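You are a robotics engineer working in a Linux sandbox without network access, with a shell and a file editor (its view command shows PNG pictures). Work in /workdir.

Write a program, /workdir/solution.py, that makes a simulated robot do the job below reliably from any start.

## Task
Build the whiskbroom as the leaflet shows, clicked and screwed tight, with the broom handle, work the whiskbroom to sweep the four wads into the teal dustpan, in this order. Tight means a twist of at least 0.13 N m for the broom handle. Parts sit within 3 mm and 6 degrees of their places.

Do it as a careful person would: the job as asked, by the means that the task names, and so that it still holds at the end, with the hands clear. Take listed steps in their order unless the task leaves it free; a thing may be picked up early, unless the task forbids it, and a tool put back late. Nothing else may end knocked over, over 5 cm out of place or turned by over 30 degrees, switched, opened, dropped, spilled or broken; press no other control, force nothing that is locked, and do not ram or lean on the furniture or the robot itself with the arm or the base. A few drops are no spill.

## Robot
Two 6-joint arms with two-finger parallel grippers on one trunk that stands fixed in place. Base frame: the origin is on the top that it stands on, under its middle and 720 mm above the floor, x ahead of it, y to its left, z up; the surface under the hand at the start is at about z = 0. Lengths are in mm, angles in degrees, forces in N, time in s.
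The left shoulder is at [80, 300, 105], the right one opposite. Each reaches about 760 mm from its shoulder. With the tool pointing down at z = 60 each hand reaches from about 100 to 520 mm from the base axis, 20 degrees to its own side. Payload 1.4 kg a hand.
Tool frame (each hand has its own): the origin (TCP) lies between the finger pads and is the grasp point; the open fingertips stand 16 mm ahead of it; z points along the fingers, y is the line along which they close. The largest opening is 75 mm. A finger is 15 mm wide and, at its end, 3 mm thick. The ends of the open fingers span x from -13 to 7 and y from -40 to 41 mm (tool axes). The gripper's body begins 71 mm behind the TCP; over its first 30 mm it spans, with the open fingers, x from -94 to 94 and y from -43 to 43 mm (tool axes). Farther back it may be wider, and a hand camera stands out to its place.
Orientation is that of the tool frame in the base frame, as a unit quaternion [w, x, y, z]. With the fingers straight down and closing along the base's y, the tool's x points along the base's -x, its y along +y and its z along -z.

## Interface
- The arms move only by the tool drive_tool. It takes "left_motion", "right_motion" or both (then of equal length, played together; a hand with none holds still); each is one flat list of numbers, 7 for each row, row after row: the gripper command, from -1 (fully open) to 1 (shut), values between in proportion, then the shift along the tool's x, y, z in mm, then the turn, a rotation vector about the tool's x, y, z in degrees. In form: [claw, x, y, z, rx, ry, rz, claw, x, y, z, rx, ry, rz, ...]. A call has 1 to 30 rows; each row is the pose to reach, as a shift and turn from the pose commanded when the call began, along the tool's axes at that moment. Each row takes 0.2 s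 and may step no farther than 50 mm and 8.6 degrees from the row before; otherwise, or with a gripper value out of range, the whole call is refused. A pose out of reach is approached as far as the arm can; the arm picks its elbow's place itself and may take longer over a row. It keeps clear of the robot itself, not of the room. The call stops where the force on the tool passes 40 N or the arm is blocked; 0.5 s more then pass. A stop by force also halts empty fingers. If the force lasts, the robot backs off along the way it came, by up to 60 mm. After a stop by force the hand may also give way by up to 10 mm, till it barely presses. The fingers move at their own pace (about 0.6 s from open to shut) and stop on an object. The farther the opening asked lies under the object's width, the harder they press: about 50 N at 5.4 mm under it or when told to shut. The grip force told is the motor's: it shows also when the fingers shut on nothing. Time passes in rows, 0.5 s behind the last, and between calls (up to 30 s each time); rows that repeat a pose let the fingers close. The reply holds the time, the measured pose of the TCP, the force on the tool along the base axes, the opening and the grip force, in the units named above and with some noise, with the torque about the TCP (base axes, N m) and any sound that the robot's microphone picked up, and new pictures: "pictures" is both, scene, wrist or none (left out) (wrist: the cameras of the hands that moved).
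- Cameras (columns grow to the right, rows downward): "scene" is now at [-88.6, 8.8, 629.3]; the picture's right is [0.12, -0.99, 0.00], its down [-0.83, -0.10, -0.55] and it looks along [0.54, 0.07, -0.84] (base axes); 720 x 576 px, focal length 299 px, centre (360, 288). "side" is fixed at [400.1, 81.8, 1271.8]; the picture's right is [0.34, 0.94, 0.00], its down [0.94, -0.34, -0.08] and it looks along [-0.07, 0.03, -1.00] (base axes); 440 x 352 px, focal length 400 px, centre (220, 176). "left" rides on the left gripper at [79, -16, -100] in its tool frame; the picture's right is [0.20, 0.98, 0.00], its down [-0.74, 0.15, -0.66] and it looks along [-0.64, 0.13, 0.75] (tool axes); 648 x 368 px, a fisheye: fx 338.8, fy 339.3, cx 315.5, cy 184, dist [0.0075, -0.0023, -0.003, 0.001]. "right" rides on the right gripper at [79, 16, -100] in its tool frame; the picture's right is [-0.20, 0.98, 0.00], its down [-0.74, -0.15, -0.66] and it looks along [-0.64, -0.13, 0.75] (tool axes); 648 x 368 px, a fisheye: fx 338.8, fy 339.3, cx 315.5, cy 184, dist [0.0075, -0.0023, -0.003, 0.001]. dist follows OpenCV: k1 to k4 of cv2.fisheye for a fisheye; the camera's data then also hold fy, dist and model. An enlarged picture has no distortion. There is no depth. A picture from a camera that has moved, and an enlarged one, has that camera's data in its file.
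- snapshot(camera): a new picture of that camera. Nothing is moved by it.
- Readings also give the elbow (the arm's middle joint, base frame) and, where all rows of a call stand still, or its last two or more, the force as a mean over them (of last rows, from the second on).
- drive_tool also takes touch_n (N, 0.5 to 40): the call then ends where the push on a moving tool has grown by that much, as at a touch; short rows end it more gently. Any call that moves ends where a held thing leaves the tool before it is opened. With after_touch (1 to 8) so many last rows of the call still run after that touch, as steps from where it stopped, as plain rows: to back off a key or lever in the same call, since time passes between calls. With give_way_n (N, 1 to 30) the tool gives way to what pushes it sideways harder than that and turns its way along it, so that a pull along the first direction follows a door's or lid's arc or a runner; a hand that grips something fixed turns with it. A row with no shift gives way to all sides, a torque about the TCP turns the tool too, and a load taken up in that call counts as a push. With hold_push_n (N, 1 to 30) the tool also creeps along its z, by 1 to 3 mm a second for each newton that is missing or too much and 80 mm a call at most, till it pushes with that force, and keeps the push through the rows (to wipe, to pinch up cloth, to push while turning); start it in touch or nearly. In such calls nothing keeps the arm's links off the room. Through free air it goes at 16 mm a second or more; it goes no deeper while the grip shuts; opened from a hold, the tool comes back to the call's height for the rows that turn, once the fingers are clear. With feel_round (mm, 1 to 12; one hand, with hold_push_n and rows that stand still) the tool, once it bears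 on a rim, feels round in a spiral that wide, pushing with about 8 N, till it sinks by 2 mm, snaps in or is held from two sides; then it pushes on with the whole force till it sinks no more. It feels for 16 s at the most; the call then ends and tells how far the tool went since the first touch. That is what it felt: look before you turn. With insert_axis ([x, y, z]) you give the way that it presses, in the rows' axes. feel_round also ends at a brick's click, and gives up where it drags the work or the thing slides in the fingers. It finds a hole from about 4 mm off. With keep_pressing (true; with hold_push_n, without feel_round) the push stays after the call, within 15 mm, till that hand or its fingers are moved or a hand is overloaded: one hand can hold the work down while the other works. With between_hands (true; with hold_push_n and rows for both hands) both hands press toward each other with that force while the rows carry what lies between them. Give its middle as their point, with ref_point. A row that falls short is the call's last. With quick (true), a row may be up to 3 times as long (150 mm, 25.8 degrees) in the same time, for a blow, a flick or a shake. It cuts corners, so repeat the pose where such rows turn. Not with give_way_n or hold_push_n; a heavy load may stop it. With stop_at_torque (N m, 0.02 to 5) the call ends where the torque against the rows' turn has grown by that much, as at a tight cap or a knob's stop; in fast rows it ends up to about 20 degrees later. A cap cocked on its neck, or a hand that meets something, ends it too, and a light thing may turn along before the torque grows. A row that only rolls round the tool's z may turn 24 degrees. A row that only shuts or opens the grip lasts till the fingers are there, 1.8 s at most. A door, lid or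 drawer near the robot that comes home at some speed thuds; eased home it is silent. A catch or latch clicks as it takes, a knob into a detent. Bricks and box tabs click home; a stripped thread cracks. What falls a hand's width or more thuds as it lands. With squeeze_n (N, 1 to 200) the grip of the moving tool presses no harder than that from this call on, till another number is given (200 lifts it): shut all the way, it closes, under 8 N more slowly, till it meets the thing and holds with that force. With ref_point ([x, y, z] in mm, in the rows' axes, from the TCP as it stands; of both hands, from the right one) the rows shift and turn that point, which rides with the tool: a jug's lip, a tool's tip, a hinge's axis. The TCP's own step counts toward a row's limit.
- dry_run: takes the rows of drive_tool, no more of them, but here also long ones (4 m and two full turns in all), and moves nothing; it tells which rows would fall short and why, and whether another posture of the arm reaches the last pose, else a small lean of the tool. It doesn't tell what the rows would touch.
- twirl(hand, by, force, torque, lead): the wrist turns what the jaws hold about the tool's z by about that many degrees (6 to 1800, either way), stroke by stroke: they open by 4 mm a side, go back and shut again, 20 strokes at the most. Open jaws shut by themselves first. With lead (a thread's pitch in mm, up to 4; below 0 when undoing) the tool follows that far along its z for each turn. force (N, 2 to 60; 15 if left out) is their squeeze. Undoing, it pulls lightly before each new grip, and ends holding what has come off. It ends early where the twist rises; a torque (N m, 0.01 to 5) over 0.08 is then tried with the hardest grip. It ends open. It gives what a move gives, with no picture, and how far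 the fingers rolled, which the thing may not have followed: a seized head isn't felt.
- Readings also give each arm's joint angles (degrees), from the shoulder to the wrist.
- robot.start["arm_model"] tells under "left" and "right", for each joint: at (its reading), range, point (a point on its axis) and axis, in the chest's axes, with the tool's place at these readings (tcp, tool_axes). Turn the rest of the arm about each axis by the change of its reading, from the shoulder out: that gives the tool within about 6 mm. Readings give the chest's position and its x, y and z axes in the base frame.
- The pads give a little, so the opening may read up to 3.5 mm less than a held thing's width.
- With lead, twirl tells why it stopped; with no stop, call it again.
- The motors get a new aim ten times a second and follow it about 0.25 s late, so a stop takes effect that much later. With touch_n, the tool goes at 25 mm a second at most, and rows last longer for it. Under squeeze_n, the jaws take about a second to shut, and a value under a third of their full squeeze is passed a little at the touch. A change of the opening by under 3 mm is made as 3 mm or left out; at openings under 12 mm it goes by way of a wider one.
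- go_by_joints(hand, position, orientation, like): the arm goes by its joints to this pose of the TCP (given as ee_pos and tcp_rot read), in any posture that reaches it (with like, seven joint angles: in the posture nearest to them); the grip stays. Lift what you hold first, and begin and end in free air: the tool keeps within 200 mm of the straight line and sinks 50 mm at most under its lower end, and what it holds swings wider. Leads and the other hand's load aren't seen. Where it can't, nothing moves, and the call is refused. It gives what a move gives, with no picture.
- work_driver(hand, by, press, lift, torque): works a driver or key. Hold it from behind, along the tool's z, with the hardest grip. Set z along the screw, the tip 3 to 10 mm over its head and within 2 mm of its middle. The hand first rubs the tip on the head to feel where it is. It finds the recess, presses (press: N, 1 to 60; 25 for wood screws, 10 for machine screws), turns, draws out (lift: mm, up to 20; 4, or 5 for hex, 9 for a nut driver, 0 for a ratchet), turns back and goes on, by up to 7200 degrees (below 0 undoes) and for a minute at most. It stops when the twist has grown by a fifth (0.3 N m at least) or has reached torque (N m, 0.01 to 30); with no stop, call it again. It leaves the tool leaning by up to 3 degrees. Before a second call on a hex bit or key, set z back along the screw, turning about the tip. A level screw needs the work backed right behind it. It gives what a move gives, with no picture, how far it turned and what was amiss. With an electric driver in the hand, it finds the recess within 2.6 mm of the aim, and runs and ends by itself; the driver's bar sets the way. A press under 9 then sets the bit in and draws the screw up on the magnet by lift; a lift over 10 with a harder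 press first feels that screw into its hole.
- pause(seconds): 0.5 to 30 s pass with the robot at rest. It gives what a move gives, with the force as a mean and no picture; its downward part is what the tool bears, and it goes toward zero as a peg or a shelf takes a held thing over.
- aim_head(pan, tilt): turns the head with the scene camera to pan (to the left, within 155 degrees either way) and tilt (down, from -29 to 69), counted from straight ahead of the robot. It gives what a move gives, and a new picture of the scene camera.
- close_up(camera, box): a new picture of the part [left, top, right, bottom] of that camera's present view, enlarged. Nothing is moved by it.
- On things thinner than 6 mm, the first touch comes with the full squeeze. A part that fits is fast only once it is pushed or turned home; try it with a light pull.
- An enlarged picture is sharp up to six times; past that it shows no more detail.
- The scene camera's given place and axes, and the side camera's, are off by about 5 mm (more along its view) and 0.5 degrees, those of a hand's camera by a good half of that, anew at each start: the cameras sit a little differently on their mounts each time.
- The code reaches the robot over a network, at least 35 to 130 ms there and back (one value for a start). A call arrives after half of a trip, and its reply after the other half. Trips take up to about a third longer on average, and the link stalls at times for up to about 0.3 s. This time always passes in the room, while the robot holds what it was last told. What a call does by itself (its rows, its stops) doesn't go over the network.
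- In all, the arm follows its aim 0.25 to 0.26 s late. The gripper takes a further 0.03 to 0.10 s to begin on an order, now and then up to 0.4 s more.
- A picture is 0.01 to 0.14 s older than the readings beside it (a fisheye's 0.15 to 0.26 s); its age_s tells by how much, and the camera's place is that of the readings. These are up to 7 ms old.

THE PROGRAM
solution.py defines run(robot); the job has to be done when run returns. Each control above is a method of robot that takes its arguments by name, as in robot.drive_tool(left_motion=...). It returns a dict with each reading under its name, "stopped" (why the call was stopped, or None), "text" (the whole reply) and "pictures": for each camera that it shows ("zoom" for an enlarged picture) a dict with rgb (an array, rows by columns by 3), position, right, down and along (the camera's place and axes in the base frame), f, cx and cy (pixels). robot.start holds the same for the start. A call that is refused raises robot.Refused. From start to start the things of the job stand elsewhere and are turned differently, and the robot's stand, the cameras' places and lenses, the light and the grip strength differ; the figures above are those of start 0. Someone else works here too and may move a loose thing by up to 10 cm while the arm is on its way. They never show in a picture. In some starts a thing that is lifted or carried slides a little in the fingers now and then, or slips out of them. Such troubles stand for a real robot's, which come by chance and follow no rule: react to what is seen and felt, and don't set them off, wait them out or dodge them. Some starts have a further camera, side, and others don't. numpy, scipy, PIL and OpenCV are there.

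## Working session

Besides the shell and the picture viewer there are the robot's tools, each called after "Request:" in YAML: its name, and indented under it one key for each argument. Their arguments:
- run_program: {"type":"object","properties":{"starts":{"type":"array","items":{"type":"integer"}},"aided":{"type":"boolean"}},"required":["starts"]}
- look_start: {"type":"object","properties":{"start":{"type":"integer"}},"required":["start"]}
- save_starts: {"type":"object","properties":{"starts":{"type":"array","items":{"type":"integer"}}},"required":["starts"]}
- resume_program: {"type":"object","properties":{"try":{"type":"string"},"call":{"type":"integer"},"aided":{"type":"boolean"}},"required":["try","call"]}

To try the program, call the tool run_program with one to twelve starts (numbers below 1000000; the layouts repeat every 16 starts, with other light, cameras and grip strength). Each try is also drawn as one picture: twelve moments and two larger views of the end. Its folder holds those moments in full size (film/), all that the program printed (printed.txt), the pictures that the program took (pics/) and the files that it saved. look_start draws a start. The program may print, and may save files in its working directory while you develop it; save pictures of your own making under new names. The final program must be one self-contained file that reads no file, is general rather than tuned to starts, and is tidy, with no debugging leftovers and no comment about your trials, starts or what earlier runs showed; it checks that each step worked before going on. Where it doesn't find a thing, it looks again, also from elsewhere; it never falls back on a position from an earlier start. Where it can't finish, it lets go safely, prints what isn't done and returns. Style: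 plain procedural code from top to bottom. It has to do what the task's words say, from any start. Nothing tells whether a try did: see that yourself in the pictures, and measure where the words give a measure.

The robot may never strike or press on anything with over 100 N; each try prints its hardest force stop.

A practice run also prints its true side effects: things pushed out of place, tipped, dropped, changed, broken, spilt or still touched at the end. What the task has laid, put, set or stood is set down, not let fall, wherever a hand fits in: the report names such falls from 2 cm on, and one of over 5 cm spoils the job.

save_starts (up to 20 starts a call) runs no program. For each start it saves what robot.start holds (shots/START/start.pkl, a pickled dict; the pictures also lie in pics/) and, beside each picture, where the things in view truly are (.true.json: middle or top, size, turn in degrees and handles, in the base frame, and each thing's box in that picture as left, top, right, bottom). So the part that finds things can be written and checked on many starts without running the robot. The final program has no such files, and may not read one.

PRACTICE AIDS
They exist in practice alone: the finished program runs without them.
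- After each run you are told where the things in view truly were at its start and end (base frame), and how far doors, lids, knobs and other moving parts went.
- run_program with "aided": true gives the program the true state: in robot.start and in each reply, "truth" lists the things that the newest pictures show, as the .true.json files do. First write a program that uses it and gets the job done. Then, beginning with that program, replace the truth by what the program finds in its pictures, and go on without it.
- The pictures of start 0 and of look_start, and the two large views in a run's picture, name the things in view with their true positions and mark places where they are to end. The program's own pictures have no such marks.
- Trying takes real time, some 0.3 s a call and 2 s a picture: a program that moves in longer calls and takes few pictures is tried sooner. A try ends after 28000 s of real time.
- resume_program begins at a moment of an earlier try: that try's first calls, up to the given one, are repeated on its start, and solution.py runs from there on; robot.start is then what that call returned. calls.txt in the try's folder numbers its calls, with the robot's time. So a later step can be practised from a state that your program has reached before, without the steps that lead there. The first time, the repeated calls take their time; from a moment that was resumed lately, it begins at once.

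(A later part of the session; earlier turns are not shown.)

```bash
cd /workdir; ls; wc -l src/*.py; cat mk; cat src/80_sweep.py
```

```text
dev
lg
mk
pics
runs
shots
solution.py
src
start0
v
   121 src/10_math.py
   195 src/20_arm.py
   176 src/30_shapes.py
   252 src/40_see.py
   288 src/45_parts.py
   332 src/50_move.py
   167 src/55_grip.py
   110 src/60_start.py
   445 src/70_fetch.py
   277 src/80_sweep.py
    81 src/90_run.py
  2444 total
#!/usr/bin/env python3
import sys,glob,base64,zlib,pickle
src=''.join(open(f).read() for f in sorted(glob.glob('/workdir/src/*.py')))
res=''
if len(sys.argv)>2:
    raw=open(glob.glob(f'/workdir/runs/{sys.argv[2]}*/ck_{sys.argv[3]}.pkl')[0],'rb').read(); res=base64.b64encode(zlib.compress(raw)).decode(); print('resume at call',pickle.loads(raw)[0])
src+=open('/workdir/dev/hook.py').read()+open(f'/workdir/dev/{sys.argv[1]}.py').read()+f'\nRESUME={res!r}\n'
open('/workdir/solution.py','w').write(src)
exec(src.replace("open('log.txt','w',buffering=1)",'None'))
# ---------------------------------------------------------------- sweeping
# Strokes are planned from above in the dustpan's frame, with places as complex numbers.

SWEEPING_PLACE = np.array([10, 480, 12.0])
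SWEEPING_SIGHTS = {"left": ((0.35, 0, -1), (0.7, -0.5, -1), (0.5, 0.6, -1), (0.1, -0.3, -1), (0, 0.4, -1), (0.9, 0, -1)),
                   "right": ((0.2, 0.8, -1), (0.7, 0.9, -1), (-0.2, 0.8, -1), (0.3, 0.5, -1))}
WAD_RADIUS = 16
TOUCHING = 6 + WAD_RADIUS
DEEPEST = 56
TIP_HEIGHT = 4


def find_wad(name, views):
    """Note where the pictures show a wad; tells whether they do."""
    colour = PARTS[name]["colours"][0]
    world["things"].pop(name, None)
    grid = np.moveaxis(np.mgrid[-340:340:4, -260:320:4], 0, -1) + SWEEPING_PLACE[:2]
    points = np.c_[grid.reshape(-1, 2), ground_level(grid).ravel() + 15]
    some = np.flatnonzero(sum(likeness(view, colour, points) > 0 for view in views))
    votes = np.zeros(len(points))
    votes[some] = sum(evidence(view, name, colour, points[some]) for view in views) if len(some) else 0
    votes = cv2.GaussianBlur(votes.clip(0).reshape(grid.shape[:2]), (0, 0), 2).ravel()
    if votes.max() < 0.4:
        return False
    near = (np.linalg.norm(points - points[votes.argmax()], axis=1) < 20) & (votes > 0.7 * votes.max())
    put_part(name, shift(np.average(points[near], axis=0, weights=votes[near]) - (0, 0, 15)))
    return True


def find_dustpan(views):
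    if "dustpan" in world["things"]:
        pose = world["things"].pop("dustpan")["pose"]
        pose, share = refit("dustpan", views, pose)
        if share > 0.3 and colour_match("dustpan", views, pose) > 0.7:
            put_part("dustpan", pose)
            return True
    find_parts(["dustpan"], views, SWEEPING_PLACE + (60, 0, 0), 280)
    return "dustpan" in world["things"]


def survey_wads(hand):
    """Look at the sweeping place from one side after another until the dustpan and all wads are found."""
    put_thing("dustpan's space", [block((-220, 330), (320, 720), (0, 80))])
    views, least = [], 2 if hand == "left" else 1
    for toward in SWEEPING_SIGHTS[hand]:
        try:
            if not views and arms[hand]["watching"]:
                views.append(study_from_here(hand, SWEEPING_PLACE, 260))
            else:
                views.append(study(hand, SWEEPING_PLACE, 260, 350, toward, slack=15, but=["dustpan"]))
        except Trouble as trouble:
            print(trouble)
            continue
        if len(views) >= least and all([find_dustpan(views)] + [find_wad(name, views) for name in WADS]):
            del world["things"]["dustpan's space"]
            arms[hand]["watching"] = hand == "right"
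            return
    del world["things"]["dustpan's space"]
    raise Trouble("the dustpan and the four wads were not all found")


def flat(points):
    return points[..., 0] + 1j * points[..., 1]


def wad_places():
    return flat(carry(inverse(pose_of("dustpan")), [pose_of(name)[:3, 3] for name in WADS]))


def work_left(places):
    """For each wad 0 if it is in the dustpan, else 1 and more the farther it is from the way in."""
    x, y = places.real, np.abs(places.imag)
    outside = (y > PAN_INSIDE - 15) & (x > CREST) | (y > PAN_INSIDE) | (x < 0)
    way = 1 + (y - 35).clip(0) / 80 + (x - 250).clip(0) / 200 + outside * (LIP + 45 - x).clip(0) / 50
    return np.where(~outside & (x < CREST - 12), 0, way)


def random_strokes(places, count, chance):
    """Strokes that begin behind a wad; most end in the dustpan. Gives the bristles' middles and headings."""
    wad = chance.choice(places[work_left(places) > 0], count)
    home = chance.random(count) < 0.6
    gate = np.minimum(wad.real + 20, LIP + chance.uniform(5, 90, count)) + 1j * chance.normal(0, 14, count)
    first = np.where(home, np.angle(wad - gate + 40) + np.pi + chance.normal(0, 0.3, count), chance.uniform(0, 2 * np.pi, count))
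    start = wad - np.exp(1j * first) * (chance.uniform(38, 60, count) + 1j * chance.uniform(-55, 55, count))
    way = chance.uniform(50, 200, count) * np.exp(1j * (first + chance.normal(0, 0.25, count)))
    middle = np.where(home, gate, start + way / 2)
    end = np.where(home, DEEPEST + 6, start + way)
    last = np.where(home, np.pi, first + chance.normal(0, 0.3, count))
    share = np.where(home, chance.uniform(0.5, 1, count), 0.5)
    spread = np.array([np.interp(np.linspace(0, 2, 33), (0, 1, 2), row) for row in np.eye(3)])
    return (np.c_[start, middle, end] @ spread, np.c_[first, first + share * (last - first), last] @ spread)


def push_wads(middles, headings, places):
    """The work that is likely to be left after each stroke; it is infinite if a wad would be landed on or jammed."""
    wads = np.tile(places, (len(middles), 1))
    doubt, lost = np.full(wads.shape, 5.0), np.zeros(wads.shape, bool)
    turns = np.exp(1j * headings)[..., None]
    was = (wads - middles[:, :1]) / turns[:, 0]
    bad = (np.abs(was.real) < TOUCHING + 10) & (np.abs(was.imag) < BRISTLE_REACH + WAD_RADIUS + 8)
    for i in range(1, middles.shape[1]):
        now = (wads - middles[:, i, None]) / turns[:, i]
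        touched = (now.real < TOUCHING) & (was.real > 0) & (np.abs(now.imag) < BRISTLE_REACH + WAD_RADIUS) & ~lost
        doubt += touched * (0.4 * np.abs(now.imag - was.imag) + 0.05 * (TOUCHING - now.real))
        lost |= touched & (np.abs(now.imag) + doubt > BRISTLE_REACH) & (work_left(wads) > 0)
        was = np.where(touched & ~lost, TOUCHING + 0.5j * (now.imag + was.imag), now)
        wads = middles[:, i, None] + was * turns[:, i]
        x, y = wads.real, np.abs(wads.imag)
        within = (x > 0) & (y < PAN_INSIDE - (WAD_RADIUS + doubt / 2) * (x > CREST))
        bad |= touched & ~within & (np.abs(x - LIP / 2 + 10) < LIP / 2 + 15) & (y < PAN_INSIDE + WAD_RADIUS + doubt / 2)
    left = (work_left(wads) + 0.3 * lost + 0.004 * doubt).sum(1)
    return np.where(bad.any(1), np.inf, left), wads


def broom_poses(middles, headings):
    """The poses of the broom along strokes: upright, with its tips just over the table, the mat or the ramp."""
    pan = pose_of("dustpan")
    places = middles[..., None] + np.exp(1j * headings)[..., None] * (8 + 1j * np.linspace(-1, 1, 5) * (BRISTLE_REACH + 6))
    ramp = np.interp(places.real, (CREST, LIP, LIP + 25), (9.6, 2.5, 0)) * (np.abs(places.imag) < 100) * (places.real > 0)
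    ground = ground_level(carry(pan, np.stack([places.real, places.imag, 0 * ramp], -1)))
    poses = np.tile(np.eye(4), middles.shape + (1, 1))
    poses[..., :3, 3] = np.stack([middles.real, middles.imag, np.maximum(ramp, ground).max(-1) + TIP_HEIGHT], -1)
    poses[..., :2, :2] = np.stack([np.stack([np.cos(headings), -np.sin(headings)], -1),
                                   np.stack([np.sin(headings), np.cos(headings)], -1)], -2)
    return pan @ poses


def plan_stroke(grip):
    """The broom's poses along the stroke that does most, for the tool at grip on the broom; None if none helps."""
    places = wad_places()
    chance = np.random.default_rng(world["searches"])
    middles, headings = random_strokes(places, 12000, chance)
    left, ends = push_wads(middles, headings, places)
    hopeful = np.flatnonzero(left < work_left(places).sum())
    poses = broom_poses(middles[hopeful], headings[hopeful])
    ends = carry(pose_of("dustpan"), np.stack([ends.real, ends.imag, 0 * ends.real + 6], -1))[hopeful]
    room = gaps(all_solids(WADS + ["table", "dustpan"]), ends.reshape(-1, 3)).reshape(-1, len(WADS))
    crowded = ((room < WAD_RADIUS + 5) & (np.abs(flat(ends) - flat(np.array([pose_of(name)[:3, 3] for name in WADS]))) > 1)).any(1)
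    reach = np.array([joint_room(rough_joints("left", poses @ twin @ grip)).min(1) for twin in world["grips"]["broom"]["twins"]])
    costs = left[hopeful] + 0.4 / reach.max(0).clip(0.1, 15) + poses[..., 2, 3].mean(1) / 30
    costs[crowded | (reach.max(0) < 3) | (poses[..., 2, 3].max(1) > 15)] = np.inf
    clearance = clearance_test("left", WADS + ["table", "mat"])
    for i in np.argsort(costs)[:150]:
        stroke = poses[i] @ world["grips"]["broom"]["twins"][reach[:, i].argmax()]
        tried = [stroke[-1], *stroke[::2], shift(0, 0, 45) @ stroke[0], shift(0, 0, 45) @ stroke[-1]]
        joints = (joints_for("left", pose @ grip) for pose in tried)
        if costs[i] < np.inf and all(step is not None and clearance(step) > 4.5 for step in joints):
            return stroke
    return None


def sweep_once(stroke):
    """Come down behind the wads, push them along a stroke and lift the broom off them."""
    travel("left", joints_along("left", [tool_for("left", shift(0, 0, 45) @ stroke[0])])[0])
    rest("left")
    check_hold("left", [take_picture("left", carry(held_pose("left"), (0, 0, 120)), 110)])
    glide("left", tool_for("left", stroke[0]), 7)
    tools = [tool_for("left", pose) for pose in stroke]
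    follow("left", [pose for a, b in zip(tools, tools[1:]) for pose in poses_between(a, b, 9)] + tools[-1:] * 2)
    back = 8 * unit(stroke[-4][:3, 3] - stroke[-1][:3, 3]) * (1, 1, 0)
    follow("left", poses_between(tools[-1], shift(back + 8 * UP) @ tools[-1], 6)
           + poses_between(shift(back + 8 * UP) @ tools[-1], shift(0, 0, 45) @ tools[-1], 10))


def stand_back():
    """Hold the broom beside the sweeping place, out of the right camera's sight."""
    clearance = clearance_test("left")
    for x, y in ((-170, 590), (-120, 640), (-60, 660)):
        for yaw in (50, 230, 25, 205, 75, 255):
            joints = joints_for("left", tool_for("left", shift(x, y, 70) @ turn_z(yaw)), 5)
            if joints is not None and clearance(joints) > world["margin"]:
                return travel("left", joints)
    raise Trouble("no place was found to hold the broom aside")


def move_dustpan():
    """Set the dustpan down beyond the wads that are still out, with its mouth toward them."""
    wads = np.array([pose_of(name)[:3, 3] for name, left in zip(WADS, work_left(wad_places())) if left])
    others = all_solids(["dustpan", "table"] + [name for name, left in zip(WADS, work_left(wad_places())) if not left])
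    points = skin(PAN, 15)
    for toward in (15, 0, 30, -15, 45, -30, 60):
        along = carry(turn_z(-toward), wads)
        for gap, aside in ((55, 0), (55, 30), (55, -30), (55, 60), (90, 0), (90, 50), (90, 100)):
            pose = turn_z(toward) @ shift(along[:, 0].max() + gap + LIP, along[:, 1].mean() + aside, 0) @ turn_z(180)
            if gaps(others, carry(pose, points)).min() > 10 and can_move("left", "dustpan", station(pose)):
                return set_down("left", fetch("left", "dustpan", station(pose)))
    raise Trouble("no place was found for the dustpan")


def take_broom():
    """Take the broom by its handle so that the hand can work it all over the sweeping place."""
    middle = shift(*SWEEPING_PLACE[:2], 70)
    ends = [middle @ shift(x, 0, 0) @ turn_z(yaw) @ inverse(middle) for x, yaw in ((-150, 15), (100, -15), (100, 40))]
    fetch("left", "broom", station(middle, *ends))


def stand_in_jig():
    """Stand the broom in its jig again; the pockets are tight, so the bar goes in by a corner first."""
    seat = max((BROOM_IN_JIG @ twin for twin in world["grips"]["broom"]["twins"]),
               key=lambda pose: joint_room(rough_joints("left", tool_for("left", pose))))
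    corner = np.array([-15, 88, 89.0])

    def tipped(x, y, z, pitch, roll):
        return tool_for("left", shift(corner + (x, y, z)) @ turn_y(-pitch) @ turn_x(-roll) @ shift(-corner) @ seat)

    park("right")
    travel("left", joints_along("left", [tipped(0, 0, 100, 0, 0)])[0])
    rest("left")
    check_hold("left", [take_picture("left", middle_of(*held("left")), 110)])
    settle("left", tipped(0, 0, 108, 0, 0), tipped(0, 0, 95, 0, 0), np.zeros(3), 1.5)
    glide("left", tipped(0, 0, 22, 0, 0), 6)
    post_watcher("left", corner * UP, 110)
    for _ in range(4):
        glide("left", tipped(4, -2, 19, 8, 1.2), 3)
        for _ in range(2):
            watch_joint("left", corner * UP, 110)
            lead = settle("left", tipped(4, -2, 19, 8, 1.2), tipped(4, -2, 12, 8, 1.2),
                          carry(inverse(tipped(0, 0, 0, 0, 0)), corner), 0.8, shake=1)
        keys = [tipped(*key) for key in ((4, -2, 12, 8, 1.2), (4, -2, 5, 8, 1.2), (4, 4, 5, 8, 1.2), (4, 4, 4.5, 8, 0),
                                         (-5, 2, 4.5, 8, 0), (-5, 1, 3, 0, 0), (-1, 0, -1.5, 0, 0), (0, 0, -1, 0, 0))]
        play("left", list(aims_along("left", keys[:1] + poses_between(*keys[:2], 2) + keys[1:2]) + lead))
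        follow("left", [pose for a, b in zip(keys[1:], keys[2:]) for pose in poses_between(a, b, 1.5)])
        watch_joint("left", corner * UP, 110)
        if (carry(held_pose("left"), BAR[0]["corners"] - BROOM_IN_JIG[:3, 3])[:, 2].max()) < BAR_TOP + 3.5:
            release("left", seat)
            world["in holder"].add("broom")
            return
        glide("left", tipped(0, 0, 19, 0, 0), 3)
    glide("left", tipped(0, 0, 100, 0, 0), 6)
    raise Trouble("the broom did not go into its jig")


def faces_wads():
    """Whether the wads that are still out lie before the dustpan's mouth."""
    places = wad_places()
    return abs(np.angle(places[work_left(places) > 0].mean() - CREST, deg=True)) < 55


def sweep_with_broom():
    """Sweep stroke by stroke while the right camera watches, until no stroke is left that would help."""
    for _ in range(10):
        stroke = plan_stroke(inverse(arms["left"]["held"][1]))
        if stroke is None:
            park("right")
            stroke = plan_stroke(inverse(arms["left"]["held"][1]))
        world["stuck"] = stroke is None
        if stroke is None:
            return
        sweep_once(stroke)
        stand_back()
        if not survey_wads("right") or not work_left(wad_places()).any():
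            return


def sweep_wads():
    """Sweep until a look with the empty hand shows all wads in the dustpan."""
    for _ in range(6):
        if holder_of("dustpan"):
            put_aside("left")
        if holder_of("broom"):
            stand_in_jig()
        if "broom" not in world["things"]:
            search("broom")
        park("right")
        set_jaws("left", 75)
        if not survey_wads("left"):
            raise Trouble("the dustpan and the four wads were not all found")
        if not work_left(wad_places()).any():
            return
        if world.pop("stuck", False) or not faces_wads():
            move_dustpan()
        else:
            take_broom()
            sweep_with_broom()
    raise Trouble("not all wads went into the dustpan")
```

```bash
cd /workdir; cat src/90_run.py; cat src/60_start.py; cat dev/hook.py dev/e10.py dev/e11.py
```

```text
# ---------------------------------------------------------------- the job


def get_clear(hand):
    """After a trouble, note what has slipped from the fingers and take the hand out of tight places."""
    arm = arms[hand]
    rest(hand)
    arm["watching"] = False
    if "held" in arm:
        name, pose = held(hand)
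        if opening(hand) < arm["gripped"] - 4:
            note_release(hand, pose)
            del world["things"][name]
            world["put on"] = None
        elif name == world["put on"]:
            release(hand, pose)
        elif length(pose[:2, 3]) < 90:
            clear = sum(JOINTS[name][:2]) + 24 if name in JOINTS else 115
            glide(hand, shift(0, 0, max(0, clear - pose[2, 3])) @ tool_now(hand), 4)
    elif arm["claw"] > 0.9 and opening(hand) > 3:
        set_jaws(hand, opening(hand) + 20)
        glide(hand, tool_now(hand) @ shift(0, 0, -35), 6)
    if clearance_test(hand)(read_joints(hand)) < 3 and "held" not in arm:
        glide(hand, backed(tool_now(hand)), 6)


def persist(step, *arguments):
    """Try a step again after troubles; a part that gives trouble twice in one grip is put down and taken anew."""
    for attempt in range(7):
        try:
            for hand in SIDE if attempt else ():
                get_clear(hand)
                if "held" in arms[hand]:
                    arms[hand]["troubles"] += 1
                    if arms[hand]["troubles"] > 1:
                        put_aside(hand)
            return step(*arguments)
        except Trouble as trouble:
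            print(trouble)
    raise Trouble("giving up after seven attempts")


def withdraw():
    """Put down whatever is still held and park both arms."""
    for hand in SIDE:
        for _ in range(2):
            try:
                get_clear(hand)
                if "held" in arms[hand]:
                    put_aside(hand)
                park(hand)
                break
            except Trouble as trouble:
                print(trouble)


def finish_broom():
    """From here on the built parts count as one thing that stands in the jig."""
    for name in world["built"]:
        del world["things"][name]
    put_part("broom", BROOM_IN_JIG)
    put_thing("posts", JIG + [SPARE_PEG])
    world["in holder"].add("broom")
    world["built"], world["put on"] = ["jig"], None


def run(robot):
    begin(robot)
    undone = ["fitting the " + name for name in ORDER] + ["sweeping"]
    try:
        persist(get_ready)
        for name in ORDER:
            persist(add_part, name)
            undone.pop(0)
        finish_broom()
        persist(sweep_wads)
        undone.pop(0)
    except Trouble as trouble:
        print(trouble)
    withdraw()
    print("Not done: " + ", ".join(undone) if undone else "The broom is built and all four wads are in the dustpan.")
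# ---------------------------------------------------------------- getting ready

PARTS_MIDDLE = np.array([-50, -270, 12.0])


def begin(robot):
    """Set up what is known of the arms and the room before anything is seen."""
    world.clear()
    world.update({"robot": robot, "reading": robot.start, "things": {}, "margin": 12.0, "built": ["bar"], "heard": "",
                  "last seen": {name: PARTS_MIDDLE for name in PARTS}, "in holder": {"handle", *TUFTS}, "searches": 0,
                  "put on": None})
    for hand in SIDE:
        lens = robot.start["pictures"][hand]
        camera = shift(lens["position"])
        camera[:3, :3] = np.array([lens["right"], lens["down"], lens["along"]]).T
        left, _, right = np.linalg.svd(camera[:3, :3])
        camera[:3, :3] = left @ right
        calibration = CALIBRATION_GUESS.copy()
        calibration[:2] = -415, -30
        arms[hand] = {"calibration": calibration, "aim": read_joints(hand), "lag": np.zeros(6), "pull": np.zeros(6), "claw": -1.0,
                      "fixes": [], "watching": False,
                      "doubt": np.diag(CALIBRATION_DOUBT ** 2), "first": read_joints(hand),
                      "mount": inverse(read_pose(hand)) @ camera, "load": np.zeros((0, 4)),
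                      "lens": (lens["f"], (lens["cx"], lens["cy"]), lens["rgb"].shape[:2])}
    put_thing("table", [block((-900, 900), (-900, 1200), (-50, 0))])
    put_thing("mat", [MAT])
    put_thing("posts", POSTS + [SPARE_PEG])
    put_thing("parts' space", [block((-260, 130), (-410, -110), (0, 130))])
    put_thing("dustpan's space", [block((-220, 330), (320, 720), (0, 80))])
    put_part("bar", np.eye(4))
    put_thing("holders", HOLDER_BLOCKS)
    for name, (x, y) in zip(TUFTS, HOLDERS):
        put_part(name, shift(x, y, MAT_TOP))
    world["grips"] = all_grips()


# Joint angles from which each hand's camera sees the mat and the jig, well above everything.
SURVEY = {"left": [(40, -3, 87, 79, 92, 24), (51, 29, 53, 81, 99, 64), (12, -5, 109, 45, 42, 56),
                   (22, 16, 80, 81, 72, -34), (65, 3, 96, 75, 120, -103), (76, -47, 135, 46, 123, -98)],
          "right": [(53, 9, 79, 78, 93, 32), (44, 31, 48, 80, 95, 80), (-11, -13, 109, 72, 36, 2),
                    (28, 20, 74, 77, 36, -18), (73, 10, 93, 84, 125, -80), (55, -22, 110, 68, 102, -106)]}


def put_room(hand):
    """Note the fixed surroundings and the space behind the jig, which are known from the robot's foot."""
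    base = base_pose(arms[hand]["calibration"])
    first = arms[hand]["first"]
    base[:3, 3] += tool_at(hand, first)[:3, 3] - carry(base, links(hand, first)[-1][:3, 3])
    jig = inverse(base)[0, 3]
    put_thing("room", [block((jig + 290, 900), (-900, 1200), (0, 900)), block((-300, 800), (-600, -500), (0, 900)),
                       box(30, 30, 0, 700), box(55, 55, 0, 40)], base)
    put_thing("edge's space", [block((-300, 900), (770, 900), (0, 20))], base)
    put_thing("cloth's space", [solid([(jig + x, y, z) for x, z in ((95, 0), (95, 70), (200, 115), (290, 115), (290, 0))
                                       for y in (100, 335)])], base)
    put_thing("leaflet's space", [solid([(x, y, z) for x, z in ((450, 0), (620, 275), (700, 0), (700, 275))
                                         for y in (-480, 110)])], base)


def find_kit(hand):
    """Look at the kit from several sides until the arm knows where it stands."""
    views, missed = [], []
    for joints in SURVEY[hand]:
        travel(hand, np.array(joints, float))
        rest(hand)
        views.append(take_picture(hand))
        if not fix_on_kit(views[-1]):
            missed.append(views[-1])
    for view in missed:
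        fix_on_kit(view)
    learn_grey(hand, [view for view in views if view["share"] > 0.5])
    return views


def rise():
    """Lift both hands out from among the things."""
    for hand in SIDE:
        play(hand, timed(hand, [arms[hand]["aim"], arms[hand]["aim"] - (0, 22, 0, 0, 0, 0)], 0.7))


def park(hand):
    if np.abs(arms[hand]["aim"] - PARKED[hand]).max() > 1:
        travel(hand, PARKED[hand])


def get_ready():
    """Calibrate both arms on the kit and find the leaflet and the loose parts."""
    world["margin"] = 25
    put_room("left")
    rise()
    for hand in SIDE:
        views = find_kit(hand)
        put_room(hand)
        if hand == "left":
            park(hand)
    wide = []
    for toward in ((0.3, 0.1, -1), (0.1, -0.6, -1), (0.7, 0.5, -1)):
        go_to_look("right", PARTS_MIDDLE, 250, 330, toward, slack=15)
        wide.append(take_picture("right", PARTS_MIDDLE, 250))
        fix_on_kit(wide[-1])
    find_leaflet(views + wide)
    put_part("handle", shift(HANDLE_PEG))
    loose = ["shoulder", "sleeve", "collar", "cap"]
    find_parts(loose, wide, PARTS_MIDDLE, 260)
    del world["things"]["parts' space"]
    world["margin"] = 12
    for name in loose:
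        if name not in world["things"]:
            search(name)


import pickle, time, traceback
_LOG=open('log.txt','w',buffering=1); VIEWS=[]; NCALL=[0]; TRUTH={}; SEEN=set(); FORCES=[]
np.set_printoptions(precision=2,suppress=True,linewidth=170)
import builtins; _print=builtins.print
def log(*a): _print(f"[{NCALL[0]} t={world['reading']['t']:.0f} cpu={time.process_time():.0f}]",*a,file=_LOG)
_take=take_picture
def take_picture(*a,**k):
    v=_take(*a,**k); VIEWS.append(v); v['n']=NCALL[0]; v['things']={k:t['pose'] for k,t in world['things'].items()}; v['calibration']=arms[v['hand']]['calibration'].copy(); return v
_call=call
def call(control,**k):
    NCALL[0]+=1
    r=_call(control,**k)
    for t in r.get('truth') or []: TRUTH[t['name']+(str(round(t['centre'][0]/60))+str(round(t['centre'][1]/30)) if 'tuft' in t['name'] else '')]=t
    for key in r:
        if key not in SEEN and not SEEN.add(key) and key not in world['robot'].start and 'times; it has' not in key and 'joints allow' not in key and 'mean force' not in key and key not in('truth',): log('KEY',key,str(r[key])[:300])
    for line in r.get('text','').split('\n'):
        if control!='close_up' and not line.startswith(('t:','left_','right_','chest','head','left ','right ','heard','stop')) and line.strip() and line[:25] not in SEEN:
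            log('TEXT',line[:200])
            if 'sound' not in line and 'click' not in line: SEEN.add(line[:25])
    if control=='drive_tool':
        for h in SIDE:
            if h+'_motion' in k: FORCES.append((h,NCALL[0],arms[h]['aim'].copy(),k[h+'_motion'][-7:],read_joints(h),r[h+'_force'],r[h+'_moment'],r.get('stopped')))
    if r.get('heard'): log('HEARD',r['heard'])
    if r.get('stopped'): log('STOP',r['stopped'][:110],[read_joints(h).round() for h in SIDE if h+'_motion' in k])
    return r
def dump():
    out=[{**{k:x for k,x in v.items() if k not in('log','rgb','tones','warmth')},'jpg':cv2.imencode('.jpg',v['rgb'],[1,97,cv2.IMWRITE_JPEG_SAMPLING_FACTOR,cv2.IMWRITE_JPEG_SAMPLING_FACTOR_444])[1]} for v in VIEWS]
    pickle.dump({'views':out,'forces':FORCES,'truth':TRUTH,'last':{k:v for k,v in world['reading'].items() if k!='pictures'},'arms':arms,'world':{k:v for k,v in world.items() if k not in('robot','reading','grips')},'start':{k:v for k,v in world['robot'].start.items() if k!='pictures'}},open('data.pkl','wb'))
DONE=[]
def checkpoint(name):
    DONE.append(name); call('pause',seconds=0.5)
    pickle.dump((NCALL[0],DONE,arms,{k:v for k,v in world.items() if k not in('robot','reading','grips')},TRUTH),open(f'ck_{name.replace(" ","")}.pkl','wb')); log('CHECKPOINT',name)
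def todo(name): return name not in DONE
def run(robot):
    if RESUME:
        import base64,zlib
        NCALL[0],done,a,w,t=pickle.loads(zlib.decompress(base64.b64decode(RESUME))); DONE.extend(done); arms.update(a); world.update(w); TRUTH.update(t)
        for h in SIDE: arms[h].setdefault('lag',np.zeros(6)); arms[h].setdefault('pull',np.zeros(6))
        world.setdefault('last seen',{}); world.setdefault('searches',0); world.setdefault('in holder',set())
        world.update(heard='',robot=robot,reading=robot.start,grips=all_grips())
    try: experiment(robot)
    except Exception: log(traceback.format_exc()); _print('ERROR')
    dump()
def true_at(name):
    b=TRUTH['bristle bar']; return carry(inverse(shift(*b['centre'][:2],0)@turn_z(b['yaw']+90)),TRUTH[name]['centre'])

def traced(f,show=lambda r:r):
    def g(*a,**k):
        r=f(*a,**k); log(f.__name__,*[x for x in a if isinstance(x,str)],show(r)); return r
    g.__name__=f.__name__
    return g
def tf(T): return 'h%.0f l%.0f %s'%(heading(T[:3,2]),angle_between(T[:3,2],-UP),'lo' if T[2,0]<0 else 'hi')
plan_move=traced(plan_move,lambda r:(tf(r[0]),r[1],r[2][:3,3].round(),r[3]))
best_pose=traced(best_pose,lambda r:(r[0][:3,3].round(1),'tilt',round(angle_between(r[0][:3,2],UP)),'yaw',round(heading(r[0][:3,0])),round(r[1],2)))
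_ch=check_hold
def check_hold(hand,views):
    a=held_pose(hand); r=_ch(hand,views)
    for v in views: v['held']=held(hand)
    log('check_hold',change_between(a,held_pose(hand)).round(1),'at',held_pose(hand)[:3,3].round(1),'share %.2f'%r,[round(float(v.get('share',-1)),2) for v in views]); return r
_st=settle
def settle(hand,start,goal,point,within,**k):
    n=NCALL[0]; r=_st(hand,start,goal,point,within,**k); log('settle',NCALL[0]-n,(carry(tool_now(hand),point)-carry(goal,point)).round(1),change_between(goal,tool_now(hand))[3:].round(1)); return r
take=traced(take,lambda r:[opening(h) for h in SIDE])
def F(h): return np.array(world['reading'][h+'_force'])
def M(h): return np.array(world['reading'][h+'_moment'])
def text(): return world['reading']['text']

def tr(name):
    t=TRUTH[name]; return true_at(name).round(1),'yaw',t['yaw']-TRUTH['bristle bar']['yaw'],'tilt',t['tilt'],'bar',TRUTH['bristle bar']['centre'],TRUTH['bristle bar']['tilt']

def print(*a): log('PRINT',*a)
FULL={'shoulder':'broom shoulder','sleeve':'grip sleeve','collar':'broom collar','cap':'hanging cap','handle':'broom handle'}
height_seen=traced(height_seen,lambda r:(r if r is None else round(r,1),M('right')[2]))
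search=traced(search,lambda r:'')
set_down=traced(set_down,lambda r:'')
def experiment(robot):
    if todo('ready'):
        begin(robot); get_ready(); checkpoint('ready')
    for name in ORDER:
        if todo(name):
            persist(add_part,name)
            if name in FULL and FULL[name] in TRUTH: log('TRUTH',name,tr(FULL[name]))
            checkpoint(name)
BAR0=None
def show_wads():
    for n in WADS+['dustpan']:
        k='teal dustpan' if n=='dustpan' else n.replace('amber','orange').replace(' ',' tissue ')
        if k in TRUTH and n in world['things']: log(n,pose_of(n)[:3,3].round(1),'true',true_at(k).round(1),(round(heading(pose_of(n)[:3,0])),TRUTH[k]['yaw']-TRUTH['bristle bar']['yaw']-90) if n=='dustpan' else '')
    log('places',wad_places().round(),work_left(wad_places()))
def true_at(name):
    return carry(inverse(BAR0),TRUTH[name]['centre'])
def look(): call('snapshot',camera='scene')
def experiment(robot):
    global BAR0
    b=TRUTH['bristle bar']; BAR0=shift(*b['centre'][:2],0)@turn_z(b['yaw']+90)
    put_room('right'); world['things'].pop("leaflet's space")
    park('right'); set_jaws('left',75); survey_wads('left'); show_wads()
    for n in world['built']: del world['things'][n]
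    put_part('broom',BROOM_IN_JIG); world['in holder'].add('broom')
    take_broom(); log('held',tf(tool_now('left')),held_pose('left')[:3,3],tr('bristle bar')); checkpoint('broom')
    for k in range(3):
        stroke=plan_stroke(inverse(arms['left']['held'][1]))
        if stroke is None: log('no stroke'); break
        log('stroke',[(p[:3,3].round(),round(heading(p[:3,0]))) for p in stroke[::16]])
        sweep_once(stroke); look(); log('bar',true_at('bristle bar'),TRUTH['bristle bar']['tilt'],true_at('teal dustpan'),'thought',carry(held_pose('left'),(0,0,95-16.7)))
        stand_back(); survey_wads('right'); show_wads()
        if not work_left(wad_places()).any(): break
    checkpoint('swept')
    for d in ((0.6,0.7,-1),(0.2,-0.2,-1)):
        study('right',(0,89,92),35,130,d); study('right',(0,-89,92),35,130,np.array(d)*(1,-1,1))
```

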